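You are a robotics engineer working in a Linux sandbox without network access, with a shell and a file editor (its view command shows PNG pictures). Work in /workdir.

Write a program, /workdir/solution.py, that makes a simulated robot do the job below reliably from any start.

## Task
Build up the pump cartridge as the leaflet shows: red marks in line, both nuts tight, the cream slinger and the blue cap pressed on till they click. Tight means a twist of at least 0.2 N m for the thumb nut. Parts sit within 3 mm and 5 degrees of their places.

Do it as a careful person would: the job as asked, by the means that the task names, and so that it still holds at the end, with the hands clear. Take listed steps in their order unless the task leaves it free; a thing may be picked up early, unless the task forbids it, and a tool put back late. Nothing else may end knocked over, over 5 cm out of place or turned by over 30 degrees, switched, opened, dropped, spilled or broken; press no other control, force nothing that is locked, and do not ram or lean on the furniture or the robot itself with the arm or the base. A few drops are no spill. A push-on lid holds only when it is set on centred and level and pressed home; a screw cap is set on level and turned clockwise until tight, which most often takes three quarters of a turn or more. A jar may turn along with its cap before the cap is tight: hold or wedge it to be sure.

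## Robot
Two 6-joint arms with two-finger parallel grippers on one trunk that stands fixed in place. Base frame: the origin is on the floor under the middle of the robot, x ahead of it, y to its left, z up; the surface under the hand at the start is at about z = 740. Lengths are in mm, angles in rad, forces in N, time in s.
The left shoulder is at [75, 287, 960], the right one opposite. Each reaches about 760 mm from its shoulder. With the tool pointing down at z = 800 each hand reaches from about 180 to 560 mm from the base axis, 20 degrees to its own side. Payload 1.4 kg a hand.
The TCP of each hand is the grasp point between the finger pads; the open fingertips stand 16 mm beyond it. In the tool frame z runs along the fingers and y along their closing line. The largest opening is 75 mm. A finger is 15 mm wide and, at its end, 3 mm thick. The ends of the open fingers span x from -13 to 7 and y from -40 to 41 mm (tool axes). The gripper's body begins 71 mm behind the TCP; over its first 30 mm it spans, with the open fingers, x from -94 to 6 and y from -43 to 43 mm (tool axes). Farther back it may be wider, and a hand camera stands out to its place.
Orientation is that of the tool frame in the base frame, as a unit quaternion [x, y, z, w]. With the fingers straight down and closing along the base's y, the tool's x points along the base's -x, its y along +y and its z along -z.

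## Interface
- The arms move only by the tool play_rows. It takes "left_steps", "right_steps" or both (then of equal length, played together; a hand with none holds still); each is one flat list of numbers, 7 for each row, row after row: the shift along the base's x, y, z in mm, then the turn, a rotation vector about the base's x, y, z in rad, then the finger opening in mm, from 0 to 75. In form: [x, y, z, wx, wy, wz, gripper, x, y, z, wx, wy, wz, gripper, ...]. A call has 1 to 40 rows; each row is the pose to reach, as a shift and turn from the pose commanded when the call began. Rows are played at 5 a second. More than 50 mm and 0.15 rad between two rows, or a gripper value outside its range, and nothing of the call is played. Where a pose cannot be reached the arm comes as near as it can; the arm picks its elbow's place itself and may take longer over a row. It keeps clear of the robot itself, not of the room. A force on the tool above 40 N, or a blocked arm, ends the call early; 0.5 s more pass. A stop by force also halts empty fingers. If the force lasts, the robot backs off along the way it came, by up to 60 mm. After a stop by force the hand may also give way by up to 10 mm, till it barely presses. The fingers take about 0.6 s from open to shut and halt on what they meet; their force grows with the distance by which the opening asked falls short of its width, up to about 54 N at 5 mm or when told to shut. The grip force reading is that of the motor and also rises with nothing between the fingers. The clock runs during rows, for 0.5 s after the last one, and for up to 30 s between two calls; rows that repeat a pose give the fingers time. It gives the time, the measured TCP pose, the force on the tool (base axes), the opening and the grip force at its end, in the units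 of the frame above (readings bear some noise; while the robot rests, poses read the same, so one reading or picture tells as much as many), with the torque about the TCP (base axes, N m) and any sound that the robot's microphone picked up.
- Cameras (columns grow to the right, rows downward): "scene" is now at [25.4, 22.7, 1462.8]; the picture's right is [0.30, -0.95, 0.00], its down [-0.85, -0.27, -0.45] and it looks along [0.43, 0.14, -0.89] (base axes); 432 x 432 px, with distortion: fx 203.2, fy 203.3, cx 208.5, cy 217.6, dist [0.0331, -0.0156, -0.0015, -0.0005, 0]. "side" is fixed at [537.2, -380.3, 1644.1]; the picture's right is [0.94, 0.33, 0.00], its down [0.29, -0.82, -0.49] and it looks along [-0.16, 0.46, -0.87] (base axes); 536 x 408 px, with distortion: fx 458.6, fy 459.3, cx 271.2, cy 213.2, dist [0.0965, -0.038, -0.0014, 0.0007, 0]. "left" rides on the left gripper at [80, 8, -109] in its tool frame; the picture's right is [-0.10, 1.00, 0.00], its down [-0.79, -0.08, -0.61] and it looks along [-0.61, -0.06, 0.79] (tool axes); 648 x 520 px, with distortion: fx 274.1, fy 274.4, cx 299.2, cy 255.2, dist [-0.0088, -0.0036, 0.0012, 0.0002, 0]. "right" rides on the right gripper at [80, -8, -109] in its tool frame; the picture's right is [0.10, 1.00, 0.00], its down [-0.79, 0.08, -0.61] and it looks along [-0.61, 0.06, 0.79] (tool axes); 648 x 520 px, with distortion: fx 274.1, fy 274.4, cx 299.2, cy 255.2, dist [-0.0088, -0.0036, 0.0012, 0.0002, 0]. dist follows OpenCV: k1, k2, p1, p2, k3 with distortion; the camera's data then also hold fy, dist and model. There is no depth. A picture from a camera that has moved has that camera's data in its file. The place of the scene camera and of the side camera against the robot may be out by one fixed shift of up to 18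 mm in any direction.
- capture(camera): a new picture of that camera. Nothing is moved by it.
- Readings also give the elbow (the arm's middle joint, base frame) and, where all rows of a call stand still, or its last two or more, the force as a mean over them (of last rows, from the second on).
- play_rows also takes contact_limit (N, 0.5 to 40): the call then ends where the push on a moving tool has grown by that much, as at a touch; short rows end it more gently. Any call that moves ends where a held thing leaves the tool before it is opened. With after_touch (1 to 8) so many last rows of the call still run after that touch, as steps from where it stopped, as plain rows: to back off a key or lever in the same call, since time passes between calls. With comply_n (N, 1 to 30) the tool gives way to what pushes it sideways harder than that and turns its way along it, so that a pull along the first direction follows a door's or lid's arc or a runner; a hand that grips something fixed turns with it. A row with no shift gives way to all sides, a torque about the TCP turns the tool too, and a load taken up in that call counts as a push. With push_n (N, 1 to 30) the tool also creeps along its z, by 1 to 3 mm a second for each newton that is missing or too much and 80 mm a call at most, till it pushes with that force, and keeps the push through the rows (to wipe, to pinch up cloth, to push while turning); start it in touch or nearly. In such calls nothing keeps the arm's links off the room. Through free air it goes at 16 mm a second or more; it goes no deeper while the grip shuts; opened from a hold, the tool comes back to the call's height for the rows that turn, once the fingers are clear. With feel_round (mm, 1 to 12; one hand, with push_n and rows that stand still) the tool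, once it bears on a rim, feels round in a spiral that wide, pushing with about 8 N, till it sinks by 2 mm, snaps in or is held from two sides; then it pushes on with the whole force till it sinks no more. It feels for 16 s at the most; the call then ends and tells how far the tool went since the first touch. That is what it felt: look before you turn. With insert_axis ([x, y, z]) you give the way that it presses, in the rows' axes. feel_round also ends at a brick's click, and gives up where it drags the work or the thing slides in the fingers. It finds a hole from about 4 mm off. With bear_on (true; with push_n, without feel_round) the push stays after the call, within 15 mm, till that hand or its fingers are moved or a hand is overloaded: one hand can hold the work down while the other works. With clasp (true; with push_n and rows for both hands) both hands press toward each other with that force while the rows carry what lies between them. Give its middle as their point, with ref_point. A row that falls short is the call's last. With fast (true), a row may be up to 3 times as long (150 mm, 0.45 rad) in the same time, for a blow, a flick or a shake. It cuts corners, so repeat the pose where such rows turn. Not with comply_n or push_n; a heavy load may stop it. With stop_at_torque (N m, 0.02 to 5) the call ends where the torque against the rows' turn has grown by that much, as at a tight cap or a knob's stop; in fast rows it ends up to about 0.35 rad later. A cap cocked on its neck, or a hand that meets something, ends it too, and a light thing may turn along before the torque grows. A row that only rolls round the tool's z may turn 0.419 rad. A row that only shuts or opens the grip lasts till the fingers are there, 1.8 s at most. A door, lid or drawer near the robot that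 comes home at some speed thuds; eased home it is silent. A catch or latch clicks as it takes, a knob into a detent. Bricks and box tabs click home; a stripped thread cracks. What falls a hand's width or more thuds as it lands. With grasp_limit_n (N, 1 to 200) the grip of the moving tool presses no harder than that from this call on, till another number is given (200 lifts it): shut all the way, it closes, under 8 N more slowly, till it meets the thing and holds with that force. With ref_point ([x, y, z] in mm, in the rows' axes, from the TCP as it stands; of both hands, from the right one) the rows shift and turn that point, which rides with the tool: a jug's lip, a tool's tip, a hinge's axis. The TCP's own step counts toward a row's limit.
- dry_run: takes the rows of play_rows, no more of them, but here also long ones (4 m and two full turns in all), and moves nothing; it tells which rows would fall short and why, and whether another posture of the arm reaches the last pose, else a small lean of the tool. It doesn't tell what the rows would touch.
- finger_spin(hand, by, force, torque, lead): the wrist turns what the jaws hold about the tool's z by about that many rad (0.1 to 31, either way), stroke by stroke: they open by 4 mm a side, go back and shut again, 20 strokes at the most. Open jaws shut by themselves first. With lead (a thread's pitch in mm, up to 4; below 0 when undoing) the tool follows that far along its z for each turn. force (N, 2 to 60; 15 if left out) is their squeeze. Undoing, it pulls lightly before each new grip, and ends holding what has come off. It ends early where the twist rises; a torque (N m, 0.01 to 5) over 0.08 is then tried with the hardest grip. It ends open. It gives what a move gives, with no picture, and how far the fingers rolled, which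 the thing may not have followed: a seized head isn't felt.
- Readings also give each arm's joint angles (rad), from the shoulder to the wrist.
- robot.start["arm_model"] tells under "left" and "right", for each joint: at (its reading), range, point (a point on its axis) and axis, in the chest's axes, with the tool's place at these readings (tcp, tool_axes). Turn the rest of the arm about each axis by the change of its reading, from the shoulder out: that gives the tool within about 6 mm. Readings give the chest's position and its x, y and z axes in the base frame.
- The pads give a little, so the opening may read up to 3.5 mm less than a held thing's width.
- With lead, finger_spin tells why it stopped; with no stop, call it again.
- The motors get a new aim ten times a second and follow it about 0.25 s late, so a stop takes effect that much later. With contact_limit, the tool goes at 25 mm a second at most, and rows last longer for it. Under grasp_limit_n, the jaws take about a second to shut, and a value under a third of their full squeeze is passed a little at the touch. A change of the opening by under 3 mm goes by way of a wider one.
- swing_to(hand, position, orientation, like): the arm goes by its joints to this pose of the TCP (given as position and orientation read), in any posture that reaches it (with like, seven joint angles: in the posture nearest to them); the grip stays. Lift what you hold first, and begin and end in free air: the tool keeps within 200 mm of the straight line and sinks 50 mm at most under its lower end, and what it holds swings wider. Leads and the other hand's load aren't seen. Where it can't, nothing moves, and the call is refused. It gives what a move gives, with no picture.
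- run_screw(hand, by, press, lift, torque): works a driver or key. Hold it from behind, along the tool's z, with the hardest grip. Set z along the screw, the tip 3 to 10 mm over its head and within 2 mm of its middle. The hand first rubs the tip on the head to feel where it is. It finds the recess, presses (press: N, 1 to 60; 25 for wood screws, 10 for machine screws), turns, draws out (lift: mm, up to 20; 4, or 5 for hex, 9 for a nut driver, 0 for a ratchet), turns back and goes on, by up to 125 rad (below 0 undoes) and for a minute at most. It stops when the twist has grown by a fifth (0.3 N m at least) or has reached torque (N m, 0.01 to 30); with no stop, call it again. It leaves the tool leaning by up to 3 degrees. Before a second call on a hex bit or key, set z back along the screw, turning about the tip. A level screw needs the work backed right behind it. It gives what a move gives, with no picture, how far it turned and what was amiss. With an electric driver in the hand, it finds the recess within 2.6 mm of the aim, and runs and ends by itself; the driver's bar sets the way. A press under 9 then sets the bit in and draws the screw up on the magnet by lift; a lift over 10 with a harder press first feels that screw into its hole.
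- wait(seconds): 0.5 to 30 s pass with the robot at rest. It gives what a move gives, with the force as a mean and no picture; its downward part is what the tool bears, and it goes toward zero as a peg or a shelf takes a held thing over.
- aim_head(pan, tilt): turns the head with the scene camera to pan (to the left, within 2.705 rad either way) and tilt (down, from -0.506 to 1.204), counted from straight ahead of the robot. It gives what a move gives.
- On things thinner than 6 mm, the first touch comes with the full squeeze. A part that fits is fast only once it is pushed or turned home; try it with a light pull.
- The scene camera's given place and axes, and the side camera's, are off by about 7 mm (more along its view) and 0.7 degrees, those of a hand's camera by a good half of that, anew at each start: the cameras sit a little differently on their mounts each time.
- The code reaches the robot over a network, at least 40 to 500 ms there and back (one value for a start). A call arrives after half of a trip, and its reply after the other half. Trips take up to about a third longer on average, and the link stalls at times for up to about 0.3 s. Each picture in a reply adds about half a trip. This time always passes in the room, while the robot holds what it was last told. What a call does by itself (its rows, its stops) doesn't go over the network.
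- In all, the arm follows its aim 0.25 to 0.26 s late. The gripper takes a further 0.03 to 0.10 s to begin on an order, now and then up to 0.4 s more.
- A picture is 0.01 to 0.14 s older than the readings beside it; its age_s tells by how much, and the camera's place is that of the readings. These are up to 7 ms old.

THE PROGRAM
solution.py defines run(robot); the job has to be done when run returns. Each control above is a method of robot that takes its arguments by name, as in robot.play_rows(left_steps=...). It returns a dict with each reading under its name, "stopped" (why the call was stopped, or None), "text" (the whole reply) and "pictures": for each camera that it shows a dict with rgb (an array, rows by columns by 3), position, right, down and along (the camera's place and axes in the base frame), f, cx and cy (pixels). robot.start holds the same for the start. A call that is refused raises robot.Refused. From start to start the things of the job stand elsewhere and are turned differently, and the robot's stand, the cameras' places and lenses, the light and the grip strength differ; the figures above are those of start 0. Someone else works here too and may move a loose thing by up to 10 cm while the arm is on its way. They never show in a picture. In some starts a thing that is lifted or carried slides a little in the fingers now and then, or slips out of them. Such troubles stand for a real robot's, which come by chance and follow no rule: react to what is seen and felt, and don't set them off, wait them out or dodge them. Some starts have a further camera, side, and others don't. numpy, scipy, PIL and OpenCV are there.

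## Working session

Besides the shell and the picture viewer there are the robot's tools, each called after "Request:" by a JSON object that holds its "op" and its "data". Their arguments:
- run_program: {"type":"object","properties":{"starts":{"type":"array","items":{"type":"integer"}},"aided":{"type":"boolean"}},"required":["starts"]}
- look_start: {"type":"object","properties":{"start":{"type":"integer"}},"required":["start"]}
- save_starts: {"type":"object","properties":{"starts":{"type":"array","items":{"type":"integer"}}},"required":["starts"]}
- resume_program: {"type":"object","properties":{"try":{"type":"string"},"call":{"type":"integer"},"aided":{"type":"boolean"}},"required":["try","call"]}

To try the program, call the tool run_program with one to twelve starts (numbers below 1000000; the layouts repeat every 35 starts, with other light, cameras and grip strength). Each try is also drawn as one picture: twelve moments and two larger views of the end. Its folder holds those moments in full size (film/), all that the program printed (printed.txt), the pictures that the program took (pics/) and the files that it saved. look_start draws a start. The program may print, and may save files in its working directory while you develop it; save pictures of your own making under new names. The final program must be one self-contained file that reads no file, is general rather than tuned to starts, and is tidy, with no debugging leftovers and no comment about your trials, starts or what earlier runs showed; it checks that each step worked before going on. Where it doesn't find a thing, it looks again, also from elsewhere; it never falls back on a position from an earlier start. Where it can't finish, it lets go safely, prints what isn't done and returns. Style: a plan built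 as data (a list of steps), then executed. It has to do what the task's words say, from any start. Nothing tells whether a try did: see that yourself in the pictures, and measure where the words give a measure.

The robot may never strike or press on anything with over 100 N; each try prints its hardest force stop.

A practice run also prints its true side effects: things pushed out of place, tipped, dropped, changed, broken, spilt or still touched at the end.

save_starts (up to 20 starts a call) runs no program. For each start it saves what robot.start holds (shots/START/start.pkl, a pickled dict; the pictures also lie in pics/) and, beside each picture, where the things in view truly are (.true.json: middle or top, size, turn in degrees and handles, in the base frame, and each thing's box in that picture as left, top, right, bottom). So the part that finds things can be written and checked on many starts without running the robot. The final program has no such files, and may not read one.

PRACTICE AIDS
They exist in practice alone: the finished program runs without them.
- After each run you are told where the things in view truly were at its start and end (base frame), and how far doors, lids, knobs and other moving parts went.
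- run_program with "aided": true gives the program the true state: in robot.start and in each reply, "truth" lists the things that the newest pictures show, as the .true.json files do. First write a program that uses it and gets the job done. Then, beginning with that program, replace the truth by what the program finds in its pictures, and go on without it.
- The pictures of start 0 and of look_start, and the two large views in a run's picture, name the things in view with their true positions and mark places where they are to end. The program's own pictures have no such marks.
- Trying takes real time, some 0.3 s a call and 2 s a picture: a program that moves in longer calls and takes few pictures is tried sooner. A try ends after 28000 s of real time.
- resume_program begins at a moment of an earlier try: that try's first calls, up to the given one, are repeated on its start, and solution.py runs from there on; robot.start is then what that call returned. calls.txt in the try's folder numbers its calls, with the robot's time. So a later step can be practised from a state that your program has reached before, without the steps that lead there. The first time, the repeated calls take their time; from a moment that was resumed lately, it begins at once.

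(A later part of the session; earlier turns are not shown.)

Request:
{"op": "run_program", "data": {"starts": [143,144,149,152,155,156,158,162,163,168,171,174], "aided": true}}

```text
start 143: the program ran to its end; ended at 1925 s after 772 calls; force stops 0; side effects: none; picture: runs/030_start143/film.png
truly, at the start (base frame, mm): cartridge stand middle [561.0, 158.0, 794.0], turned -72.0 degrees; thick stator ring middle [328.0, 357.0, 763.0], turned -173.0 degrees; middle plate middle [637.0, 591.0, 754.0], turned 111.0 degrees; thin stator ring middle [410.0, 207.0, 748.0], turned 134.0 degrees; end cover middle [342.0, 523.0, 761.0], turned -178.0 degrees; tall rotor middle [686.0, 453.0, 766.0], turned -153.0 degrees; short rotor middle [371.0, 606.0, 777.0], turned -179.0 degrees; long vane middle [381.0, -40.0, 760.0], turned -90.0 degrees; dowel pin middle [446.0, -40.0, 759.0], turned -90.0 degrees; clamp washer middle [446.0, -150.0, 764.0], turned -90.0 degrees; long vane middle [381.0, -95.0, 760.0], turned -90.0 degrees; short vane middle [338.0, 74.0, 748.0], turned 178.0 degrees; dowel pin middle [446.0, -95.0, 759.0], turned -90.0 degrees; clamp washer middle [446.0, -205.0, 764.0], turned -90.0 degrees; bearing bush middle [347.0, 113.0, 748.0], turned -149.0 degrees; exhaust valve middle [344.0, 23.0, 750.0], turned 174.0 degrees
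truly, at the end (base frame, mm): cartridge stand middle [486.0, 190.0, 794.0], turned -69.0 degrees; thick stator ring middle [487.0, 189.0, 785.0], turned -69.0 degrees; middle plate middle [486.0, 190.0, 801.0], turned -70.0 degrees; thin stator ring middle [487.0, 190.0, 814.0], turned -69.0 degrees; end cover middle [487.0, 189.0, 828.0], turned -69.0 degrees; tall rotor middle [487.0, 190.0, 789.0], turned 111.0 degrees; short rotor middle [487.0, 189.0, 828.0], turned -69.0 degrees; long vane middle [492.0, 173.0, 785.0], turned -70.0 degrees; clamp washer middle [500.0, 151.0, 836.0], turned -172.0 degrees; long vane middle [481.0, 205.0, 785.0], turned -69.0 degrees; short vane middle [492.0, 175.0, 814.0], turned 111.0 degrees; clamp washer middle [471.0, 228.0, 836.0], turned -129.0 degrees; bearing bush middle [487.0, 189.0, 833.0], turned -120.0 degrees; exhaust valve middle [507.0, 197.0, 835.0], turned -163.0 degrees; thumb nut middle [501.0, 152.0, 847.0], turned 160.0 degrees; thumb nut middle [472.0, 228.0, 847.0], turned 96.0 degrees

start 144: the program ran to its end; ended at 2377 s after 917 calls; force stops 0; side effects: none; picture: runs/030_start144/film.png
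truly, at the start (base frame, mm): cartridge stand middle [603.0, 111.0, 794.0], turned 69.0 degrees; thick stator ring middle [416.0, 378.0, 766.0], turned 92.0 degrees; middle plate middle [726.0, 581.0, 755.0], turned -179.0 degrees; thin stator ring middle [564.0, 603.0, 762.0], turned 93.0 degrees; end cover middle [426.0, 508.0, 761.0], turned -1.0 degrees; tall rotor middle [686.0, 378.0, 764.0], turned -146.0 degrees; short rotor middle [555.0, 478.0, 777.0], turned 108.0 degrees; long vane middle [431.0, -40.0, 760.0], turned -90.0 degrees; short vane middle [478.0, 195.0, 748.0], turned -126.0 degrees; dowel pin middle [496.0, -40.0, 759.0], turned -90.0 degrees; clamp washer middle [496.0, -150.0, 764.0], turned -90.0 degrees; long vane middle [431.0, -95.0, 760.0], turned -90.0 degrees; short vane middle [444.0, -339.0, 748.0], turned 79.0 degrees; dowel pin middle [496.0, -95.0, 759.0], turned -90.0 degrees; clamp washer middle [496.0, -205.0, 764.0], turned -90.0 degrees; bearing bush middle [675.0, 245.0, 748.0], turned -106.0 degrees
truly, at the end (base frame, mm): cartridge stand middle [489.0, 192.0, 794.0], turned 57.0 degrees; thick stator ring middle [490.0, 192.0, 785.0], turned 57.0 degrees; middle plate middle [490.0, 192.0, 801.0], turned 57.0 degrees; thin stator ring middle [490.0, 192.0, 814.0], turned 57.0 degrees; end cover middle [489.0, 192.0, 828.0], turned 57.0 degrees; tall rotor middle [489.0, 192.0, 789.0], turned 57.0 degrees; short rotor middle [490.0, 192.0, 828.0], turned 57.0 degrees; clamp washer middle [511.0, 225.0, 836.0], turned -120.0 degrees; clamp washer middle [466.0, 157.0, 836.0], turned -122.0 degrees; bearing bush middle [489.0, 192.0, 833.0], turned -73.0 degrees; exhaust valve middle [471.0, 204.0, 835.0], turned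 115.0 degrees; thumb nut middle [511.0, 226.0, 847.0], turned 115.0 degrees; thumb nut middle [467.0, 158.0, 847.0], turned -100.0 degrees; gas ballast cap middle [507.0, 180.0, 838.0], turned 179.0 degrees; oil slinger middle [490.0, 192.0, 848.0], turned 82.0 degrees; small parts board middle [537.0, -125.0, 751.0], turned -90.0 degrees

start 149: the program ran to its end; ended at 3112 s after 1107 calls; force stops 0; side effects: none; picture: runs/030_start149/film.png
truly, at the start (base frame, mm): cartridge stand middle [524.0, 35.0, 794.0], turned 15.0 degrees; thick stator ring middle [275.0, 302.0, 766.0], turned 163.0 degrees; middle plate middle [326.0, 552.0, 755.0], turned 44.0 degrees; thin stator ring middle [296.0, 444.0, 763.0], turned -4.0 degrees; end cover middle [570.0, 491.0, 755.0], turned 92.0 degrees; tall rotor middle [671.0, 376.0, 766.0], turned 6.0 degrees; short rotor middle [468.0, 461.0, 777.0], turned -113.0 degrees; long vane middle [331.0, -90.0, 760.0], turned -90.0 degrees; short vane middle [428.0, 145.0, 748.0], turned -101.0 degrees; dowel pin middle [396.0, -90.0, 759.0], turned -90.0 degrees; clamp washer middle [396.0, -200.0, 764.0], turned -90.0 degrees; long vane middle [331.0, -145.0, 760.0], turned -90.0 degrees; short vane middle [237.0, 12.0, 748.0], turned 111.0 degrees; dowel pin middle [396.0, -145.0, 759.0], turned -90.0 degrees; clamp washer middle [396.0, -255.0, 764.0], turned -90.0 degrees; bearing bush middle [625.0, -174.0, 748.0], turned 106.0 degrees
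truly, at the end (base frame, mm): cartridge stand middle [406.0, 28.0, 794.0], turned -26.0 degrees; thick stator ring middle [407.0, 28.0, 785.0], turned -26.0 degrees; middle plate middle [406.0, 29.0, 801.0], turned -26.0 degrees; thin stator ring middle [406.0, 28.0, 814.0], turned -26.0 degrees; end cover middle [405.0, 28.0, 828.0], turned -26.0 degrees; tall rotor middle [406.0, 28.0, 789.0], turned -27.0 degrees; short rotor middle [406.0, 28.0, 828.0], turned -27.0 degrees; clamp washer middle [369.0, 45.0, 836.0], turned -24.0 degrees; dowel pin middle [391.0, -161.0, 759.0], turned -95.0 degrees; clamp washer middle [438.0, 27.0, 836.0], turned -101.0 degrees; bearing bush middle [406.0, 28.0, 833.0], turned 123.0 degrees; exhaust valve middle [415.0, 47.0, 835.0], turned 79.0 degrees; thumb nut middle [442.0, 10.0, 847.0], turned 43.0 degrees; thumb nut middle [370.0, 46.0, 847.0], turned 56.0 degrees; gas ballast cap middle [396.0, 8.0, 838.0], turned -164.0 degrees; oil slinger middle [406.0, 28.0, 848.0], turned -10.0 degrees

start 152: the program ran to its end; ended at 1896 s after 685 calls; force stops 0; side effects: none; picture: runs/030_start152/film.png
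truly, at the start (base frame, mm): cartridge stand middle [498.0, 97.0, 794.0], turned -16.0 degrees; thick stator ring middle [351.0, 348.0, 766.0], turned 41.0 degrees; middle plate middle [406.0, 529.0, 760.0], turned -22.0 degrees; thin stator ring middle [279.0, 570.0, 758.0], turned -57.0 degrees; end cover middle [589.0, 439.0, 754.0], turned -84.0 degrees; tall rotor middle [580.0, 556.0, 764.0], turned 34.0 degrees; short rotor middle [491.0, 423.0, 777.0], turned 19.0 degrees; long vane middle [346.0, -82.0, 760.0], turned -92.0 degrees; short vane middle [401.0, -10.0, 748.0], turned -113.0 degrees; dowel pin middle [411.0, -85.0, 759.0], turned -92.0 degrees; clamp washer middle [407.0, -195.0, 764.0], turned -92.0 degrees; long vane middle [344.0, -137.0, 760.0], turned -92.0 degrees; short vane middle [290.0, 115.0, 748.0], turned -135.0 degrees; dowel pin middle [409.0, -140.0, 759.0], turned -92.0 degrees; clamp washer middle [404.0, -250.0, 764.0], turned -92.0 degrees; bearing bush middle [264.0, -275.0, 748.0], turned 119.0 degrees
truly, at the end (base frame, mm): cartridge stand middle [420.0, 82.0, 794.0], turned -13.0 degrees; thick stator ring middle [420.0, 81.0, 785.0], turned -13.0 degrees; middle plate middle [420.0, 81.0, 801.0], turned -13.0 degrees; thin stator ring middle [420.0, 81.0, 814.0], turned -13.0 degrees; end cover middle [421.0, 82.0, 828.0], turned -13.0 degrees; tall rotor middle [420.0, 82.0, 789.0], turned -13.0 degrees; short rotor middle [420.0, 82.0, 828.0], turned -13.0 degrees; clamp washer middle [459.0, 72.0, 836.0], turned 167.0 degrees; short vane middle [437.0, 78.0, 814.0], turned 167.0 degrees; clamp washer middle [380.0, 91.0, 836.0], turned 167.0 degrees; bearing bush middle [421.0, 82.0, 833.0], turned 92.0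 degrees; exhaust valve middle [425.0, 103.0, 835.0], turned -97.0 degrees; thumb nut middle [459.0, 73.0, 847.0], turned 81.0 degrees; thumb nut middle [381.0, 91.0, 847.0], turned 46.0 degrees; gas ballast cap middle [416.0, 61.0, 838.0], turned 33.0 degrees; oil slinger middle [420.0, 82.0, 848.0], turned 63.0 degrees

start 155: the program ran to its end; ended at 1520 s after 616 calls; force stops 0; side effects: none; picture: runs/030_start155/film.png
truly, at the start (base frame, mm): cartridge stand middle [611.0, 284.0, 794.0], turned 8.0 degrees; thick stator ring middle [411.0, 299.0, 751.0], turned 162.0 degrees; middle plate middle [672.0, 474.0, 757.0], turned 80.0 degrees; thin stator ring middle [424.0, 623.0, 763.0], turned 173.0 degrees; end cover middle [475.0, 176.0, 746.0], turned 93.0 degrees; tall rotor middle [566.0, 763.0, 766.0], turned 54.0 degrees; short rotor middle [473.0, 388.0, 769.0], turned -17.0 degrees; long vane middle [431.0, 60.0, 760.0], turned -90.0 degrees; short vane middle [566.0, 191.0, 748.0], turned -50.0 degrees; dowel pin middle [496.0, 60.0, 759.0], turned -90.0 degrees; clamp washer middle [496.0, -50.0, 764.0], turned -90.0 degrees; long vane middle [431.0, 5.0, 760.0], turned -90.0 degrees; short vane middle [356.0, 84.0, 748.0], turned -142.0 degrees; dowel pin middle [496.0, 5.0, 759.0], turned -90.0 degrees; clamp washer middle [496.0, -105.0, 764.0], turned -90.0 degrees; bearing bush middle [452.0, -191.0, 748.0], turned 41.0 degrees
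truly, at the end (base frame, mm): cartridge stand middle [483.0, 243.0, 794.0], turned -42.0 degrees; thick stator ring middle [483.0, 243.0, 785.0], turned -42.0 degrees; middle plate middle [680.0, 487.0, 755.0], turned 79.0 degrees; thin stator ring middle [424.0, 623.0, 763.0], turned 173.0 degrees; end cover middle [569.0, 459.0, 761.0], turned -60.0 degrees; tall rotor middle [483.0, 243.0, 789.0], turned -41.0 degrees; short rotor middle [473.0, 388.0, 769.0], turned -17.0 degrees; long vane middle [471.0, 253.0, 785.0], turned -39.0 degrees; short vane middle [503.0, 142.0, 742.0], turned -37.0 degrees; dowel pin middle [515.0, 238.0, 775.0], turned 139.0 degrees; clamp washer middle [496.0, -50.0, 764.0], turned -90.0 degrees; long vane middle [496.0, 232.0, 785.0], turned -42.0 degrees; short vane middle [356.0, 84.0, 748.0], turned -142.0 degrees; dowel pin middle [474.0, 274.0, 775.0], turned -117.0 degrees; clamp washer middle [496.0, -105.0, 764.0], turned -90.0 degrees; bearing bush middle [452.0, -191.0, 748.0], turned 41.0 degrees

start 156: the program ran to its end; ended at 1821 s after 649 calls; force stops 0; side effects: none; picture: runs/030_start156/film.png
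truly, at the start (base frame, mm): cartridge stand middle [520.0, 303.0, 794.0], turned 80.0 degrees; thick stator ring middle [388.0, 350.0, 751.0], turned 116.0 degrees; middle plate middle [392.0, 633.0, 760.0], turned 29.0 degrees; thin stator ring middle [625.0, 676.0, 757.0], turned 171.0 degrees; end cover middle [357.0, 506.0, 761.0], turned -122.0 degrees; tall rotor middle [609.0, 169.0, 766.0], turned 6.0 degrees; short rotor middle [257.0, 650.0, 762.0], turned -172.0 degrees; long vane middle [331.0, 60.0, 760.0], turned -90.0 degrees; short vane middle [427.0, 240.0, 748.0], turned 129.0 degrees; dowel pin middle [396.0, 60.0, 759.0], turned -90.0 degrees; clamp washer middle [396.0, -50.0, 764.0], turned -90.0 degrees; long vane middle [331.0, 5.0, 760.0], turned -90.0 degrees; short vane middle [617.0, -135.0, 748.0], turned 127.0 degrees; dowel pin middle [396.0, 5.0, 759.0], turned -90.0 degrees; clamp washer middle [396.0, -105.0, 764.0], turned -90.0 degrees; bearing bush middle [633.0, -98.0, 748.0], turned -78.0 degrees
truly, at the end (base frame, mm): cartridge stand middle [520.0, 303.0, 794.0], turned 80.0 degrees; thick stator ring middle [520.0, 304.0, 785.0], turned 80.0 degrees; middle plate middle [520.0, 303.0, 801.0], turned 80.0 degrees; thin stator ring middle [625.0, 676.0, 757.0], turned 171.0 degrees; end cover middle [347.0, 333.0, 746.0], turned 167.0 degrees; tall rotor middle [520.0, 304.0, 789.0], turned -101.0 degrees; short rotor middle [234.0, 630.0, 762.0], turned -180.0 degrees; long vane middle [517.0, 287.0, 785.0], turned 80.0 degrees; short vane middle [427.0, 240.0, 748.0], turned 129.0 degrees; dowel pin middle [508.0, 333.0, 775.0], turned 98.0 degrees; clamp washer middle [396.0, -50.0, 764.0], turned -90.0 degrees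; long vane middle [523.0, 321.0, 785.0], turned 81.0 degrees; dowel pin middle [498.0, 279.0, 775.0], turned 5.0 degrees; clamp washer middle [396.0, -105.0, 764.0], turned -90.0 degrees; bearing bush middle [633.0, -98.0, 748.0], turned -78.0 degrees; exhaust valve middle [417.0, 183.0, 750.0], turned -156.0 degrees

start 158: the program ran to its end; ended at 2051 s after 764 calls; force stops 0; side effects: none; picture: runs/030_start158/film.png
truly, at the start (base frame, mm): cartridge stand middle [594.0, 178.0, 794.0], turned -133.0 degrees; thick stator ring middle [404.0, 578.0, 763.0], turned -117.0 degrees; middle plate middle [397.0, 456.0, 760.0], turned -157.0 degrees; thin stator ring middle [615.0, 620.0, 757.0], turned -92.0 degrees; end cover middle [390.0, 255.0, 746.0], turned -122.0 degrees; tall rotor middle [506.0, 665.0, 766.0], turned -69.0 degrees; short rotor middle [646.0, 443.0, 777.0], turned -85.0 degrees; long vane middle [449.0, -41.0, 760.0], turned -91.0 degrees; short vane middle [396.0, 86.0, 748.0], turned -111.0 degrees; dowel pin middle [514.0, -43.0, 759.0], turned -91.0 degrees; clamp washer middle [512.0, -153.0, 764.0], turned -91.0 degrees; long vane middle [448.0, -96.0, 760.0], turned -91.0 degrees; short vane middle [429.0, 116.0, 748.0], turned 170.0 degrees; dowel pin middle [513.0, -98.0, 759.0], turned -91.0 degrees; clamp washer middle [511.0, -208.0, 764.0], turned -91.0 degrees; bearing bush middle [524.0, -342.0, 748.0], turned -121.0 degrees
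truly, at the end (base frame, mm): cartridge stand middle [506.0, 192.0, 794.0], turned -139.0 degrees; thick stator ring middle [507.0, 192.0, 785.0], turned -139.0 degrees; middle plate middle [507.0, 192.0, 801.0], turned -139.0 degrees; thin stator ring middle [507.0, 192.0, 814.0], turned -139.0 degrees; end cover middle [507.0, 192.0, 828.0], turned -139.0 degrees; tall rotor middle [506.0, 192.0, 789.0], turned -138.0 degrees; short rotor middle [506.0, 192.0, 828.0], turned -137.0 degrees; long vane middle [495.0, 182.0, 785.0], turned 41.0 degrees; short vane middle [517.0, 202.0, 814.0], turned -138.0 degrees; dowel pin middle [497.0, 161.0, 775.0], turned 160.0 degrees; clamp washer middle [476.0, 166.0, 836.0], turned -61.0 degrees; long vane middle [518.0, 203.0, 785.0], turned 44.0 degrees; short vane middle [494.0, 181.0, 814.0], turned -138.0 degrees; dowel pin middle [538.0, 197.0, 775.0], turned -4.0 degrees; clamp washer middle [536.0, 219.0, 836.0], turned 12.0 degrees; bearing bush middle [507.0, 192.0, 833.0], turned -98.0 degrees

start 162: the program ran to its end; ended at 2347 s after 861 calls; force stops 0; side effects: none; picture: runs/030_start162/film.png
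truly, at the start (base frame, mm): cartridge stand middle [392.0, 139.0, 794.0], turned 105.0 degrees; thick stator ring middle [416.0, 515.0, 766.0], turned 30.0 degrees; middle plate middle [669.0, 542.0, 753.0], turned -40.0 degrees; thin stator ring middle [587.0, 271.0, 763.0], turned -82.0 degrees; end cover middle [496.0, 343.0, 761.0], turned -99.0 degrees; tall rotor middle [302.0, 417.0, 766.0], turned 150.0 degrees; short rotor middle [549.0, 483.0, 777.0], turned 110.0 degrees; long vane middle [381.0, -90.0, 760.0], turned -90.0 degrees; short vane middle [608.0, -28.0, 748.0], turned 151.0 degrees; dowel pin middle [446.0, -90.0, 759.0], turned -90.0 degrees; clamp washer middle [446.0, -200.0, 764.0], turned -90.0 degrees; long vane middle [381.0, -145.0, 760.0], turned -90.0 degrees; short vane middle [319.0, -101.0, 748.0], turned -167.0 degrees; dowel pin middle [446.0, -145.0, 759.0], turned -90.0 degrees; clamp washer middle [446.0, -255.0, 764.0], turned -90.0 degrees; bearing bush middle [520.0, 71.0, 748.0], turned -10.0 degrees
truly, at the end (base frame, mm): cartridge stand middle [392.0, 139.0, 794.0], turned 105.0 degrees; thick stator ring middle [392.0, 139.0, 785.0], turned 104.0 degrees; middle plate middle [392.0, 139.0, 801.0], turned 105.0 degrees; thin stator ring middle [391.0, 139.0, 814.0], turned 105.0 degrees; end cover middle [392.0, 140.0, 828.0], turned 105.0 degrees; tall rotor middle [392.0, 139.0, 789.0], turned 105.0 degrees; short vane middle [387.0, 156.0, 814.0], turned -74.0 degrees; clamp washer middle [381.0, 178.0, 836.0], turned -76.0 degrees; long vane middle [395.0, 125.0, 785.0], turned -74.0 degrees; clamp washer middle [402.0, 100.0, 836.0], turned -176.0 degrees; bearing bush middle [392.0, 139.0, 833.0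], turned 152.0 degrees; exhaust valve middle [371.0, 134.0, 835.0], turned -122.0 degrees; thumb nut middle [381.0, 178.0, 847.0], turned -155.0 degrees; thumb nut middle [402.0, 100.0, 847.0], turned 170.0 degrees; gas ballast cap middle [413.0, 145.0, 838.0], turned 115.0 degrees; oil slinger middle [391.0, 139.0, 848.0], turned -20.0 degrees

start 163: the program ran to its end; ended at 2447 s after 877 calls; force stops 0; side effects: none; picture: runs/030_start163/film.png
truly, at the start (base frame, mm): cartridge stand middle [424.0, 97.0, 794.0], turned -147.0 degrees; thick stator ring middle [621.0, 380.0, 766.0], turned -156.0 degrees; middle plate middle [639.0, 630.0, 755.0], turned -105.0 degrees; thin stator ring middle [482.0, 516.0, 763.0], turned -149.0 degrees; end cover middle [591.0, 208.0, 746.0], turned -47.0 degrees; tall rotor middle [467.0, 262.0, 766.0], turned 32.0 degrees; short rotor middle [713.0, 606.0, 762.0], turned 50.0 degrees; long vane middle [431.0, -40.0, 760.0], turned -90.0 degrees; short vane middle [520.0, -310.0, 748.0], turned 105.0 degrees; dowel pin middle [496.0, -40.0, 759.0], turned -90.0 degrees; clamp washer middle [496.0, -150.0, 764.0], turned -90.0 degrees; long vane middle [431.0, -95.0, 760.0], turned -90.0 degrees; short vane middle [442.0, -283.0, 748.0], turned -94.0 degrees; clamp washer middle [496.0, -205.0, 764.0], turned -90.0 degrees; bearing bush middle [682.0, 89.0, 748.0], turned 128.0 degrees; exhaust valve middle [552.0, -276.0, 750.0], turned -143.0 degrees
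truly, at the end (base frame, mm): cartridge stand middle [424.0, 97.0, 794.0], turned -147.0 degrees; thick stator ring middle [425.0, 97.0, 785.0], turned -147.0 degrees; middle plate middle [424.0, 96.0, 801.0], turned -147.0 degrees; thin stator ring middle [425.0, 97.0, 814.0], turned -147.0 degrees; end cover middle [425.0, 97.0, 828.0], turned -147.0 degrees; tall rotor middle [424.0, 97.0, 789.0], turned 33.0 degrees; short rotor middle [425.0, 97.0, 828.0], turned 34.0 degrees; clamp washer middle [390.0, 75.0, 836.0], turned 166.0 degrees; clamp washer middle [459.0, 119.0, 836.0], turned -79.0 degrees; bearing bush middle [425.0, 97.0, 833.0], turned 90.0 degrees; exhaust valve middle [436.0, 79.0, 835.0], turned -2.0 degrees; thumb nut middle [458.0, 119.0, 847.0], turned -102.0 degrees; thumb nut middle [390.0, 75.0, 847.0], turned 21.0 degrees; gas ballast cap middle [413.0, 115.0, 838.0], turned -138.0 degrees; oil slinger middle [715.0, -31.0, 746.0], turned -88.0 degrees; small parts board middle [537.0, -125.0, 751.0], turned -90.0 degrees

start 168: the program ran to its end; ended at 2523 s after 1023 calls; force stops 0; side effects: vp slinger on the floor; picture: runs/030_start168/film.png
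truly, at the start (base frame, mm): cartridge stand middle [360.0, 192.0, 794.0], turned -80.0 degrees; thick stator ring middle [267.0, 331.0, 751.0], turned -172.0 degrees; middle plate middle [413.0, 686.0, 745.0], turned 172.0 degrees; thin stator ring middle [279.0, 665.0, 760.0], turned 73.0 degrees; end cover middle [414.0, 464.0, 761.0], turned -95.0 degrees; tall rotor middle [501.0, 340.0, 766.0], turned -112.0 degrees; short rotor middle [521.0, 554.0, 777.0], turned 25.0 degrees; long vane middle [281.0, 10.0, 760.0], turned -90.0 degrees; short vane middle [366.0, -268.0, 748.0], turned 82.0 degrees; dowel pin middle [346.0, 10.0, 759.0], turned -90.0 degrees; clamp washer middle [346.0, -100.0, 764.0], turned -90.0 degrees; long vane middle [281.0, -45.0, 760.0], turned -90.0 degrees; short vane middle [531.0, -255.0, 748.0], turned -62.0 degrees; dowel pin middle [346.0, -45.0, 759.0], turned -90.0 degrees; clamp washer middle [346.0, -155.0, 764.0], turned -90.0 degrees; bearing bush middle [229.0, 201.0, 748.0], turned -81.0 degrees
truly, at the end (base frame, mm): cartridge stand middle [360.0, 192.0, 794.0], turned -80.0 degrees; thick stator ring middle [360.0, 191.0, 785.0], turned -80.0 degrees; middle plate middle [360.0, 191.0, 801.0], turned 100.0 degrees; thin stator ring middle [359.0, 193.0, 814.0], turned -80.0 degrees; end cover middle [359.0, 191.0, 828.0], turned -80.0 degrees; tall rotor middle [359.0, 191.0, 789.0], turned -80.0 degrees; short rotor middle [360.0, 191.0, 828.0], turned -80.0 degrees; long vane middle [357.0, 206.0, 785.0], turned -81.0 degrees; short vane middle [357.0, 207.0, 814.0], turned 100.0 degrees; clamp washer middle [366.0, 152.0, 836.0], turned -53.0 degrees; long vane middle [362.0, 176.0, 785.0], turned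 -81.0 degrees; clamp washer middle [353.0, 232.0, 836.0], turned 22.0 degrees; bearing bush middle [360.0, 191.0, 833.0], turned -162.0 degrees; exhaust valve middle [417.0, 476.0, 762.0], turned 30.0 degrees; thumb nut middle [366.0, 152.0, 847.0], turned -16.0 degrees; thumb nut middle [353.0, 232.0, 847.0], turned -113.0 degrees

start 171: the program ran to its end; ended at 919 s after 351 calls; force stops 0; side effects: none; picture: runs/030_start171/film.png
truly, at the start (base frame, mm): cartridge stand middle [606.0, 229.0, 794.0], turned -9.0 degrees; thick stator ring middle [483.0, 385.0, 766.0], turned -12.0 degrees; middle plate middle [659.0, 637.0, 745.0], turned -7.0 degrees; thin stator ring middle [490.0, 543.0, 763.0], turned -113.0 degrees; end cover middle [384.0, 238.0, 746.0], turned 143.0 degrees; tall rotor middle [695.0, 348.0, 764.0], turned -13.0 degrees; short rotor middle [350.0, 363.0, 762.0], turned 82.0 degrees; long vane middle [431.0, -40.0, 760.0], turned -90.0 degrees; short vane middle [455.0, 144.0, 748.0], turned -23.0 degrees; dowel pin middle [496.0, -40.0, 759.0], turned -90.0 degrees; clamp washer middle [496.0, -150.0, 764.0], turned -90.0 degrees; long vane middle [431.0, -95.0, 760.0], turned -90.0 degrees; short vane middle [548.0, 96.0, 748.0], turned -5.0 degrees; dowel pin middle [496.0, -95.0, 759.0], turned -90.0 degrees; clamp washer middle [496.0, -205.0, 764.0], turned -90.0 degrees; bearing bush middle [652.0, -319.0, 748.0], turned 126.0 degrees
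truly, at the end (base frame, mm): cartridge stand middle [469.0, 224.0, 794.0], turned -9.0 degrees; thick stator ring middle [469.0, 224.0, 785.0], turned -8.0 degrees; middle plate middle [686.0, 632.0, 745.0], turned -12.0 degrees; thin stator ring middle [490.0, 543.0, 763.0], turned -113.0 degrees; end cover middle [427.0, 72.0, 746.0], turned -136.0 degrees; tall rotor middle [469.0, 225.0, 789.0], turned -9.0 degrees; short rotor middle [350.0, 363.0, 762.0], turned 82.0 degrees; long vane middle [453.0, 227.0, 785.0], turned -10.0 degrees; short vane middle [455.0, 144.0, 748.0], turned -23.0 degrees; clamp washer middle [496.0, -150.0, 764.0], turned -90.0 degrees; long vane middle [486.0, 222.0, 785.0], turned -8.0 degrees; short vane middle [548.0, 96.0, 748.0], turned -5.0 degrees; dowel pin middle [496.0, -96.0, 759.0], turned -90.0 degrees; clamp washer middle [496.0, -205.0, 764.0], turned -90.0 degrees; bearing bush middle [652.0, -319.0, 748.0], turned 126.0 degrees; exhaust valve middle [514.0, 117.0, 750.0], turned 110.0 degrees

start 174: the program ran to its end; ended at 2568 s after 894 calls; force stops 3, the hardest at 40 N; side effects: none; picture: runs/030_start174/film.png
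truly, at the start (base frame, mm): cartridge stand middle [524.0, 68.0, 794.0], turned 125.0 degrees; thick stator ring middle [343.0, 443.0, 766.0], turned 91.0 degrees; middle plate middle [344.0, 570.0, 745.0], turned -2.0 degrees; thin stator ring middle [629.0, 449.0, 748.0], turned 23.0 degrees; end cover middle [354.0, 202.0, 746.0], turned -134.0 degrees; tall rotor middle [592.0, 207.0, 766.0], turned 163.0 degrees; short rotor middle [479.0, 311.0, 777.0], turned -104.0 degrees; long vane middle [331.0, -90.0, 760.0], turned -90.0 degrees; short vane middle [252.0, -338.0, 748.0], turned 130.0 degrees; dowel pin middle [396.0, -90.0, 759.0], turned -90.0 degrees; clamp washer middle [396.0, -200.0, 764.0], turned -90.0 degrees; long vane middle [331.0, -145.0, 760.0], turned -90.0 degrees; short vane middle [647.0, -334.0, 748.0], turned 58.0 degrees; dowel pin middle [396.0, -145.0, 759.0], turned -90.0 degrees; clamp washer middle [396.0, -255.0, 764.0], turned -90.0 degrees; bearing bush middle [260.0, -251.0, 748.0], turned -63.0 degrees
truly, at the end (base frame, mm): cartridge stand middle [446.0, 95.0, 794.0], turned 128.0 degrees; thick stator ring middle [446.0, 95.0, 785.0], turned 128.0 degrees; middle plate middle [447.0, 96.0, 801.0], turned -52.0 degrees; thin stator ring middle [447.0, 95.0, 814.0], turned 129.0 degrees; end cover middle [447.0, 96.0, 828.0], turned 128.0 degrees; tall rotor middle [446.0, 95.0, 789.0], turned 128.0 degrees; short rotor middle [446.0, 95.0, 828.0], turned 128.0 degrees; long vane middle [456.0, 83.0, 785.0], turned -52.0 degrees; short vane middle [252.0, -338.0, 748.0], turned 130.0 degrees; clamp washer middle [471.0, 63.0, 836.0], turned -45.0 degrees; long vane middle [437.0, 108.0, 785.0], turned -50.0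 degrees; short vane middle [396.0, 342.0, 757.0], turned 34.0 degrees; clamp washer middle [422.0, 127.0, 836.0], turned -52.0 degrees; bearing bush middle [447.0, 96.0, 833.0], turned -116.0 degrees; exhaust valve middle [429.0, 82.0, 835.0], turned 156.0 degrees; thumb nut middle [471.0, 64.0, 847.0], turned 76.0 degrees
```

```bash
cd /workdir/dev; python sm.py '030*'
```

```text
## 030_start143: 51 sv; 221 [6+] fingers shut to 0.0 mm and missed middle plate; 520 TQ x14; 705 !snap x2; 772 end real 2833s cpu 164s; 
## 030_start144: 111 sv; 131 !stopped in row 29 (right hand): the arm was blocked;  stopped in row 29 (right hand): the ; 133 [survey+] stopped in row 29 (right hand): arm was blocked; commanded pose is no; 233 [3+] tall rotor is not where it was; 321 !"left hand out of reach, approached as far as the arm can: row 8 (row 8: the arm would mee; 321 [6+] left arm fell short; 327 [6+] middle plate is not where it was; 358 [7+] left arm cannot go straight there; 442 [10+] fingers shut to 8.4 mm and missed short vane; 621 TQ x5; 658 [15+] thumb nut is not where it was; 782 TQ x3; 845 !snap x2; 917 end real 3389s cpu 285s; 
## 030_start149: 75 sv; 108 [stand+] dowel pin is not where it was; 158 [1+] dowel pin is not where it was; 292 [1+] no dowel pin is to be seen x2; 422 [1+]GAVE UP dowel pin ('no dowel pin is to be seen'); 504 [4+] long vane does not go in x2; 751 [12+] washer is not where it was x2; 872 TQ x5; 959 SLIP; 961 [15+] thumb nut does not come tight; 966 SLIP; 968 [15+] thumb nut does not come tight; 973 TQ; 975 [15+] thumb nut does not come tight; 980 TQ; 1034 !snap x2; 1107 end real 4002s cpu 280s; 
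## 030_start152: 69 sv; 343 [11+] left arm cannot go straight there; 486 TQ x7; 626 !snap x2; 685 end real 2969s cpu 178s; 
## 030_start155: 57 sv; 72 [survey+] end cover is not where it was; 177 [1+] dowel pin does not go in; 287 [6+] middle plate is not where it was x3; 604 SLIP; 604 [6+]GAVE UP middle plate Stopped('stopped in row 6 (left hand): held thing; 616 end real 1927s cpu 256s; 
## 030_start156: 70 !stopped in row 16 (left hand): the arm was blocked (hand on something outside);  stopped i; 70 [+] stopped in row 16 (left hand): arm was blocked (hand on something out; 145 sv; 178 [stand+] dowel pin does not go in x2; 318 [3+] stand is not where it was; 398 [5+] long vane does not go in; 416 [5+] stand is not where it was x2; 548 [7+] thin stator ring does not go in; 565 SLIP; 606 [7+] thin stator ring does not go in; 637 [7+]GAVE UP thin stator ring ('thin stator ring does not go home'); 649 end real 2301s cpu 230s; 
## 030_start158: 45 sv; 130 [1+] dowel pin does not go in; 499 TQ x5; 568 [15+] thumb nut does not go in; 619 TQ x5; 706 !snap x2; 764 end real 3180s cpu 149s; 
## 030_start162: 75 sv; 321 [8+] short rotor is not where it was; 392 [9+] short vane does not go in x2; 618 TQ x6; 677 [15+] right arm cannot go straight there; 723 TQ x5; 803 !snap x2; 861 end real 3718s cpu 178s; 
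## 030_start163: 81 sv; 361 [10+] fingers shut to 8.0 mm and missed short vane; 373 [10+] fingers shut to 8.5 mm and missed short vane; 535 TQ x8; 643 SLIP; 645 [15+] thumb nut does not come tight; 650 TQ; 699 [17+] fingers shut to 0.0 mm and missed slinger; 708 [17+] no hand can get at it x2; 722 [17+]GAVE UP slinger ('no hand can get at it'); 746 !snap; 786 [19+] red valve does not go in x2; 877 end real 3486s cpu 227s; 
## 030_start168: 33 [+] leaflet is not to be seen; 71 sv; 435 TQ x10; 595 !snap; 603 [18+] blue cap is not where it was; 662 !"left hand out of reach, approached as far as the arm can: row 1 (row 1: the arm would mee; 665 !"left hand out of reach, approached as far as the arm can: row 2 (row 2: the arm would mee; 665 [18+] left arm fell short; 667 !"left hand out of reach, approached as far as the arm can: row 5 (row 5: the arm would mee; 667 [18+] left arm fell short; 669 !"left hand out of reach, approached as far as the arm can: row 4 (row 4: the arm would mee; 669 [18+]GAVE UP blue cap Stopped('left arm fell short'); 671 !"left hand out of reach, approached as far as the arm can: row 4 (row 4: the arm would mee; 690 [19+] red valve does not go home; 692 !pop, pop; 693 !thud, thud; 702 [19+] red valve is not where it was; 854 [19+] no grip was found from which red valve can be fitted; 1005 [19+]GAVE UP red valve ('no grip was found from which red valve can be fitt; 1023 end real 3491s cpu 218s; 
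## 030_start171: 70 sv; 121 [1+] dowel pin is not where it was x3; 157 [1+]GAVE UP dowel pin ('dowel pin is not where it was'); 208 [3+] fingers shut to 14.3 mm and missed tall rotor; 220 [3+] fingers shut to 14.4 mm and missed tall rotor; 315 [6+] fingers shut to 0.0 mm and missed middle plate; 324 [6+] no hand can get at it; 338 SLIP; 346 [6+]GAVE UP middle plate ('no hand can get at it'); 351 end real 1173s cpu 150s; 
## 030_start174: 57 sv; 349 [9+] short vane is not where it was; 371 [9+] fingers shut to 0.0 mm and missed short vane; 482 !stopped in row 2 (left hand): the force on the tool passed its limit at 40 N (the readings; 482 [9+] stopped in row 2 (left hand): force on tool passed its limit at 40 N ; 486 [9+]GAVE UP short vane ('short vane is not where it was'); 501 [10+] short vane is not where it was; 521 !stopped in row 1 (left hand): the force on the tool passed its limit at 40 N (the readings; 521 [10+] stopped in row 1 (left hand): force on tool passed its limit at 40 N ; 525 [10+] short vane is not where it was; 562 !stopped in row 2 (left hand): the force on the tool passed its limit at 40 N (the readings; 562 [10+]GAVE UP short vane Stopped('stopped in row 2 (left hand): force on too; 622 [13+] right arm cannot go straight there; 689 TQ x6; 780 SLIP; 782 [15+] thumb nut does not come tight; 787 TQ; 834 !snap x2; 894 end real 3297s cpu 253s; 
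```

```bash
cd /workdir/dev; cat lg; W=170 ./lg 030_start149 75 200 | grep -v settle | head -90
```

```text
#!/bin/bash
# lg run from to [pattern]
awk -v a=$2 -v b=$3 '$1+0>=a && $1+0<=b' /workdir/runs/$1/log.txt | grep -E "${4:-.}" | grep -v "settle" | sed -e 's/  */ /g' -e 's/\[ /[/g' -e 's/ \]/]/g' -e 's/\[0\.[0-9]s\]//' -e 's/Fitter\.//' -e 's/\. / /g' -e 's/\.\]/]/g' -e 's/-0\b\([^.]\)/0\1/g' | cut -c1-${W:-150}
 75 close_looks [235 15 749] 13.0 [71, 73, 75] 
 75 identify [235 12.5 749] short vane 0.44 tilt 1 proof 0 [1.0s]
 75 found 24
 75 ==== checkpoint survey real 443s cpu 70s
 75 plan_slide [-130 10 0] [] [3.3s]
 77 see l stand q=0.67 n=1574 d=164 [-0.2 -1.1 -0.1 0.1 -0.3 -0.5]
 77 see l parts tray q=0.74 n=996 d=339 [0 0.5 0.9 0 -0.3 -0.3]
 77 see l stand q=0.67 n=1573 d=164 [0 0 0 0 0 0]
 79 see l stand q=0.64 n=1715 d=140 [0.2 -0.1 0.3 0 0 -0.1]
 79 see l parts tray q=0.75 n=1021 d=324 [0 0.1 -0.1 0 -0.1 0]
 79 see l stand q=0.64 n=1715 d=140 [0 0 0 0 0 0]
 81 close_on 5.1 of 6.0 
 85 slide_stand [467 23 795] [1.2s]
 87 see l stand q=0.10 n=1491 d=263 [0 0 0 0 0 0]
 87 see l parts tray q=0.11 n=977 d=408 [0 0 0 0 0 0]
 89 see l stand q=0.08 n=1665 d=275 [0 0 0 0 0 0]
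 89 see l parts tray q=0.10 n=676 d=462 [0 0 0 0 0 0]
 89 close_looks [467 23 740] 240 [87, 89] 
 89 identify [470 2.5 753] stand 0.63 tilt 1 proof 0 
 89 see l stand q=0.59 n=1574 d=294 [1.1 -1.8 0.6 0 -0.1 0]
 89 seek_stand [470 1 795] -25 true [([466.0, 2.0, 794.0], -25.0, 0)] [1.8s]
 89 plan_slide [-80 40 0] [] [3.3s]
 92 see r stand q=0.68 n=1474 d=147 [-0.3 -0.7 0.1 0.3 0.1 -0.3]
 92 see r parts tray q=0.05 n=724 d=276 [0 0 0 0 0 0]
 92 see r stand q=0.69 n=1476 d=147 [0 0 0 0 0 0]
 94 see r stand q=0.71 n=1680 d=123 [-0.2 0.2 0.1 0 0 0]
 94 see r parts tray q=0.06 n=651 d=257 [0 0 0 0 0 0]
 94 see r stand q=0.70 n=1667 d=123 [0 0 0 0 0 0]
 96 close_on 60.0 of 60.0 
 100 slide_stand [405 34 795] [1.4s]
 103 see l stand q=0.62 n=1306 d=316 [3.3 -4.8 -1.9 0.1 0.2 -1]
 103 see l parts tray q=0.13 n=619 d=506 [0 0 0 0 0 0]
 105 see l stand q=0.67 n=1253 d=297 [-1 2.2 -0.2 0.2 0.1 0.2]
 105 see l parts tray q=0.08 n=734 d=341 [0 0 0 0 0 0]
 105 close_looks [405 34 740] 240 [103, 105] 
 105 identify [405 30 753] stand 0.68 tilt 0 proof 0 
 105 see l stand q=0.68 n=1245 d=296 [-0.3 0.1 -0.1 0 0 0]
 105 seek_stand [406 29 795] -26 true [([406.0, 28.0, 794.0], -26.0, 0)] [1.7s]
 105 ==== checkpoint stand real 550s cpu 83s
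 105 choose_grip dowel pin at [396 -90 746] cost 0.30 left w=6.0 lean=8 [2.6s]
 105 choose_grip dowel pin at [396 -145 746] cost 0.79 left w=6.0 lean=22 [1.2s]
 108 see l stand q=0.60 n=2133 d=185 [0.5 2.2 0 0.5 0.1 -0.2]
 108 see l parts tray q=0.03 n=817 d=225 [0 0 0 0 0 0]
 108 see l dowel pin q=0.12 n=91 d=196 [0 0 0 0 0 0]
 108 PRINT trying again: the dowel pin is not where it was
 108 Hand.back_off 
 108 Hand.back_off 
 112 see r stand q=0.57 n=1499 d=245 [-3.2 0.7 -1.1 -0.3 0.4 0.1]
 112 see r parts tray q=0.05 n=741 d=144 [0 0 0 0 0 0]
 114 see r stand q=0.71 n=59 d=137 [-1.4 1 0.5 0.1 0.1 0.2]
 114 see r parts tray q=0.06 n=903 d=207 [0 0 0 0 0 0]
 114 close_looks [396 -88 759] 20 [112, 114] 
 114 find_nested dowel pin 1 
 116 see r stand q=0.48 n=1037 d=203 [-0.8 0.2 -1.1 -0.1 0.3 0]
 116 see r parts tray q=0.06 n=666 d=228 [0 0 0 0 0 0]
 118 see r stand q=0.60 n=1237 d=276 [-1.5 0.6 0.5 -0.1 0 0.1]
 118 see r parts tray q=0.03 n=632 d=137 [0 0 0 0 0 0]
 120 see r stand q=0.61 n=1197 d=272 [1.3 1.6 0.8 0.3 -0.2 -0.1]
 120 see r parts tray q=0.09 n=627 d=107 [0 0 0 0 0 0]
 120 close_looks [396 -90 755] 65.9 [116, 118, 120] 
 120 identify [382.5 -80 762] dowel pin -0.00 tilt 90 proof 0 
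 122 see r stand q=0.51 n=1405 d=207 [-1.3 0.4 -1.2 0 0.2 0.1]
 122 see r parts tray q=0.04 n=799 d=172 [0 0 0 0 0 0]
 124 see r stand q=0.52 n=543 d=172 [1.9 -1 0 -0.1 -0.2 -0.1]
 124 see r parts tray q=0.06 n=1200 d=261 [0 0 0 0 0 0]
 126 see r stand q=0.65 n=1447 d=232 [0.5 -0.2 -0.4 -0.1 0.1 -0.1]
 126 see r parts tray q=0.05 n=531 d=128 [0 0 0 0 0 0]
 126 close_looks [382 -80 762] 5.9 [122, 124, 126] 
 126 identify [340 -80 762] dowel pin 0.06 tilt 74 proof 0 
 126 identify [402.5 -107.5 775] dowel pin 0.39 tilt 1 proof 0 
 128 see r stand q=0.55 n=306 d=158 [-2.3 0.7 0.4 0.1 0.2 0.2]
 128 see r parts tray q=0.06 n=682 d=204 [0 0 0 0 0 0]
 130 see r stand q=0.65 n=1269 d=265 [-0.2 -0.5 -0.6 -0.1 0.3 -0.2]
 130 see r parts tray q=0.06 n=825 d=129 [0 0 0 0 0 0]
 132 see r stand q=0.69 n=1030 d=206 [1.4 0.4 0.3 0.1 0 -0.1]
 132 see r parts tray q=0.16 n=573 d=186 [0 0 0 0 0 0]
 132 close_looks [402 -108 775] 5.9 [128, 130, 132] [1.0s]
 132 identify [357.5 -90 762] dowel pin -0.07 tilt 0 proof 0 
 132 seek dowel pin [(array([396., -145., 759]), 0), (array([399., -104., 768]), 1)] true [([399.0, -104.0, 759.0], -96.0, 0), ([394.0, -158.0, 759.0], -96.0, 0)] [5.7s]
 132 choose_grip dowel pin at [396 -145 746] cost 0.77 left w=6.0 lean=22 [2.4s]
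 132 choose_grip dowel pin at [399 -104 755] cost 0.49 left w=6.0 lean=15 [1.5s]
 136 see l stand q=0.62 n=2165 d=211 [0.1 0.2 -0.3 0.2 0.1 -0.2]
 136 see l parts tray q=0.01 n=877 d=226 [0 0 0 0 0 0]
 136 see l dowel pin q=0.47 n=114 d=197 [1 0.9 -0.4 -0.3 0.5 0.1]
 138 see l stand q=0.57 n=2087 d=187 [0.1 0.4 0.3 0.1 0 0]
 138 see l parts tray q=0.01 n=822 d=201 [0 0 0 0 0 0]
 138 see l dowel pin q=0.39 n=102 d=175 [-0.6 0.1 -4.7 0.3 -0.3 0.1]
 140 close_on 4.5 of 6.0 
 143 see l stand q=0.60 n=1168 d=239 [-0.2 -0.3 0.7 -0.3 -0.1 0.1]
 143 see l dowel pin q=0.57 n=40 d=154 [0 -0.5 -0.4 -0.1 -0.1 0]
```

```bash
cd /workdir/dev; cat show.py; W=170 ./lg 030_start171 100 160 | grep -v settle | head -70
```

```text
"""show.py run n1 n2 ... [-b box] [-s scale] [-f] : dumps with overlays"""
from core import *
import argparse
a=argparse.ArgumentParser();a.add_argument('run');a.add_argument('n',type=int,nargs='+');a.add_argument('-b',type=int,default=0);a.add_argument('-s',type=float,default=1);a.add_argument('-c',type=int,default=3);a.add_argument('-r',action='store_true');a.add_argument('-p',type=float,nargs=3);a=a.parse_args()
ims=[]
for n in a.n:
    p=dump(a.run,n);th,name,c=p.things,p.name,p.c
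    B=[] if a.r else [(KINDS[k].shape,T) for k,T in th if k!='leaflet' and apply(inv(p.T),T[:3,3])[2]>10 and (p.shows(p.pixels(T[:3,3]),-200))]
    im=draw(p,B,a.s,(a.p or c) if a.b else None,a.b);cv2.putText(im,f'{n} {name}',(4,14),0,.5,(0,255,255),1);ims.append(im)
while len(ims)%a.c and len(ims)>a.c: ims.append(ims[0]*0)
cv2.imwrite('/workdir/v/a.png',np.vstack([np.hstack(ims[i:i+a.c]) for i in range(0,len(ims),a.c)]))
 101 see l parts tray q=0.69 n=730 d=187 [0.2 -3 1.9 -0.4 -0.2 0]
 101 see l dowel pin q=0.61 n=103 d=162 [-0.4 -0.7 -4.3 1 -1.2 0.1]
 103 close_on 4.5 of 6.0 
 106 see l stand q=0.71 n=1290 d=235 [-0.5 -0.1 0.6 -0.2 -0.2 0.2]
 106 see l dowel pin q=0.80 n=51 d=148 [0 0.6 -0.1 1.6 0 0]
 110 see r stand q=0.76 n=1055 d=180 [3 -0.7 -1.2 -0.1 0 -0.3]
 110 see r dowel pin q=0.43 n=111 d=209 [-0.4 0.5 0.1 1.5 0.7 0]
 110 see l stand q=0.62 n=1937 d=143 [1.8 -0.7 0.5 0 -0.3 -0.1]
 110 see l dowel pin q=0.35 n=58 d=146 [-0.1 0.3 0.1 0.3 0.1 0]
 110 line_up 
 112 tap 12 aim [0 0] [0.1 0.7 9.2] [0.7 0.5 6] F [0 0.2 -0.2] 
 113 lower [0.9 0.4 2.3] lean 10 left 
 117 see l stand q=0.66 n=1355 d=213 [-0.5 0 -0.3 0.3 0.2 0]
 118 see r stand q=0.76 n=1127 d=179 [0 0.1 0.3 0 0 0]
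 118 inspect [0.44 0.28] [117, 118] [([26.6, 17.4], 22.0, 168, 0)] 
 118 ==== checkpoint 1 dowel pin real 562s cpu 83s
 118 choose_grip dowel pin at [490 -92 746] cost 0.82 left w=6.0 lean=15 [2.0s]
 121 see l parts tray q=0.05 n=843 d=179 [0 0 0 0 0 0]
 121 see l dowel pin q=0.07 n=111 d=159 [0 0 0 0 0 0]
 121 PRINT trying again: the dowel pin is not where it was
 121 Hand.back_off 
 121 Hand.back_off 
 124 see r parts tray q=0.88 n=646 d=175 [-0.5 1.3 -0.4 0.1 0.1 0.1]
 126 see r parts tray q=0.86 n=433 d=110 [1.2 0.9 0.3 0.2 -0.2 0]
 126 close_looks [488 -39 759] 20 [124, 126] 
 128 see r parts tray q=0.84 n=805 d=133 [1.4 -2 0.7 -0.1 -0.1 -0.3]
 130 see r parts tray q=0.90 n=692 d=218 [0.4 -0.4 0.6 0 -0.1 -0.1]
 130 close_looks [489 -94 759] 20 [128, 130] 
 130 find_nested dowel pin 2 [1.0s]
 130 seek dowel pin [(array([485., 240., 775]), 0), (array([489., -94., 759]), 0)] true [([496.0, -96.0, 759.0], -90.0, 0)] [1.0s]
 130 choose_grip dowel pin at [489 -94 746] cost 0.76 left w=6.0 lean=15 [2.0s]
 133 see l parts tray q=0.06 n=941 d=208 [0 0 0 0 0 0]
 133 see l dowel pin q=0.08 n=87 d=191 [0 0 0 0 0 0]
 133 PRINT trying again: the dowel pin is not where it was
 133 Hand.back_off 
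 133 Hand.back_off 
 136 see r parts tray q=0.90 n=897 d=194 [0.3 0.2 0.4 0 -0.1 0]
 138 see r parts tray q=0.90 n=830 d=120 [0.4 -1.7 0.5 -0.1 0 -0.2]
 138 close_looks [488 -39 759] 20 [136, 138] 
 140 see r parts tray q=0.87 n=792 d=169 [0.2 -0.9 0.2 0 0 -0.1]
 142 see r parts tray q=0.83 n=941 d=202 [1.5 0.8 1.1 0.1 -0.2 0.1]
 142 close_looks [489 -93 759] 20 [140, 142] 
 142 find_nested dowel pin 2 [1.1s]
 142 seek dowel pin [(array([485., 240., 775]), 0), (array([489., -93., 759]), 0)] true [([496.0, -96.0, 759.0], -90.0, 0)] [1.1s]
 142 choose_grip dowel pin at [489 -93 746] cost 0.77 left w=6.0 lean=15 [2.0s]
 145 see l parts tray q=0.03 n=840 d=182 [0 0 0 0 0 0]
 145 see l dowel pin q=0.03 n=105 d=164 [0 0 0 0 0 0]
 145 PRINT trying again: the dowel pin is not where it was
 145 Hand.back_off 
 145 Hand.back_off 
 148 see r parts tray q=0.88 n=828 d=209 [0.4 0.3 0.5 0 -0.1 0]
 150 see r parts tray q=0.86 n=856 d=107 [0.8 -0.9 0.5 0 -0.1 -0.1]
 150 close_looks [488 -39 759] 20 [148, 150] 
 152 see r parts tray q=0.86 n=778 d=144 [0 1.3 0.3 0 -0.1 0.2]
 154 see r parts tray q=0.88 n=714 d=191 [0.3 -0.3 0.1 0 0 -0.1]
 154 close_looks [489 -93 759] 20 [152, 154] 
 154 find_nested dowel pin 2 [1.0s]
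 154 seek dowel pin [(array([485., 240., 775]), 0), (array([489., -94., 759]), 0)] true [([496.0, -96.0, 759.0], -90.0, 0)] [1.0s]
 154 choose_grip dowel pin at [489 -94 746] cost 0.75 left w=6.0 lean=15 [2.0s]
 157 see l parts tray q=0.04 n=862 d=195 [0 0 0 0 0 0]
 157 see l dowel pin q=0.09 n=94 d=178 [0 0 0 0 0 0]
 157 GAVE UP dowel pin Trouble('the dowel pin is not where it was')
 157 Hand.back_off 
 157 Hand.back_off 
 160 see r parts tray q=0.89 n=787 d=207 [0 -0.4 -0.1 0 0 -0.1]
```

```bash
cd /workdir/dev; python show.py '030*171' 99 121 133 145 -c 2 -s 1; W=170 ./lg 030_start171 70 100 | grep -v settle | head -50
```

```text
 70 see r parts tray q=0.89 n=189 d=164 [-1.4 1 -0.3 0.1 0.1 0.2]
 70 close_looks [628 -305 775] 25.2 [66, 68, 70] 
 70 identify [657.5 -317.5 749] thumb nut 0.13 tilt 1 proof 0 [1.2s]
 70 identify [532.5 -295 749] slinger 0.60 tilt 0 proof 51 
 70 identify [697.5 -12.5 762] blue cap 0.72 tilt 0 proof 0 
 70 identify [500 117.5 762] red valve 0.52 tilt 0 proof 0 
 70 identify [535 97.5 749] short vane 0.54 tilt 0 proof 0 [1.0s]
 70 identify [442.5 145 749] short vane 0.52 tilt 0 proof 0 
 70 found 24
 70 ==== checkpoint survey real 401s cpu 68s
 70 plan_slide [-150 -10 0] ['end cover'] [3.3s]
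 72 see l end cover q=0.77 n=798 d=180 [-1.2 -3.5 0.4 -0.1 0.2 0.5]
 74 see l end cover q=0.70 n=902 d=157 [-0.6 -0.5 -0.3 0 0.2 0]
 76 close_on 59.6 of 60.0 
 83 Hand.back_off 
 83 set_down [416 72 760] 
 83 plan_slide [-140 -10 0] [] [3.3s]
 85 see l stand q=0.66 n=1565 d=198 [1.4 -0.2 0.7 0 -0.3 -0.1]
 85 see l stand q=0.66 n=1565 d=197 [0 0 0 0 0 0]
 87 see l stand q=0.64 n=1708 d=175 [-0.2 -0.2 0.1 -0.1 0 0]
 87 see l stand q=0.64 n=1708 d=175 [-0.1 0 0 0 0 0]
 89 close_on 60.0 of 60.0 
 93 slide_stand [454 223 795] [1.1s]
 95 see l stand q=0.74 n=1499 d=260 [0.4 3.1 -0.2 0.2 -0.2 0.8]
 97 see l stand q=0.74 n=1358 d=284 [1.6 2.5 0.9 -0.2 0.4 0.3]
 97 close_looks [454 223 740] 240 [95, 97] 
 97 identify [452.5 225 753] stand 0.75 tilt 0 proof 0 
 97 see l stand q=0.75 n=1354 d=284 [0.1 -0.6 0 0 0.1 -0.1]
 97 seek_stand [456 226 795] -8 true [([469.0, 224.0, 794.0], -9.0, 0)] [1.9s]
 97 ==== checkpoint stand real 494s cpu 78s
 97 choose_grip dowel pin at [489 -37 746] cost 0.23 left w=6.0 lean=8 [2.1s]
 97 choose_grip dowel pin at [490 -92 746] cost 0.78 left w=6.0 lean=15 [1.1s]
 99 see l parts tray q=0.67 n=790 d=215 [-0.2 -2.3 2.6 -0.4 -0.2 0.3]
 99 see l dowel pin q=0.51 n=94 d=185 [3 -1.3 -2 3.1 -1.4 0]
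```

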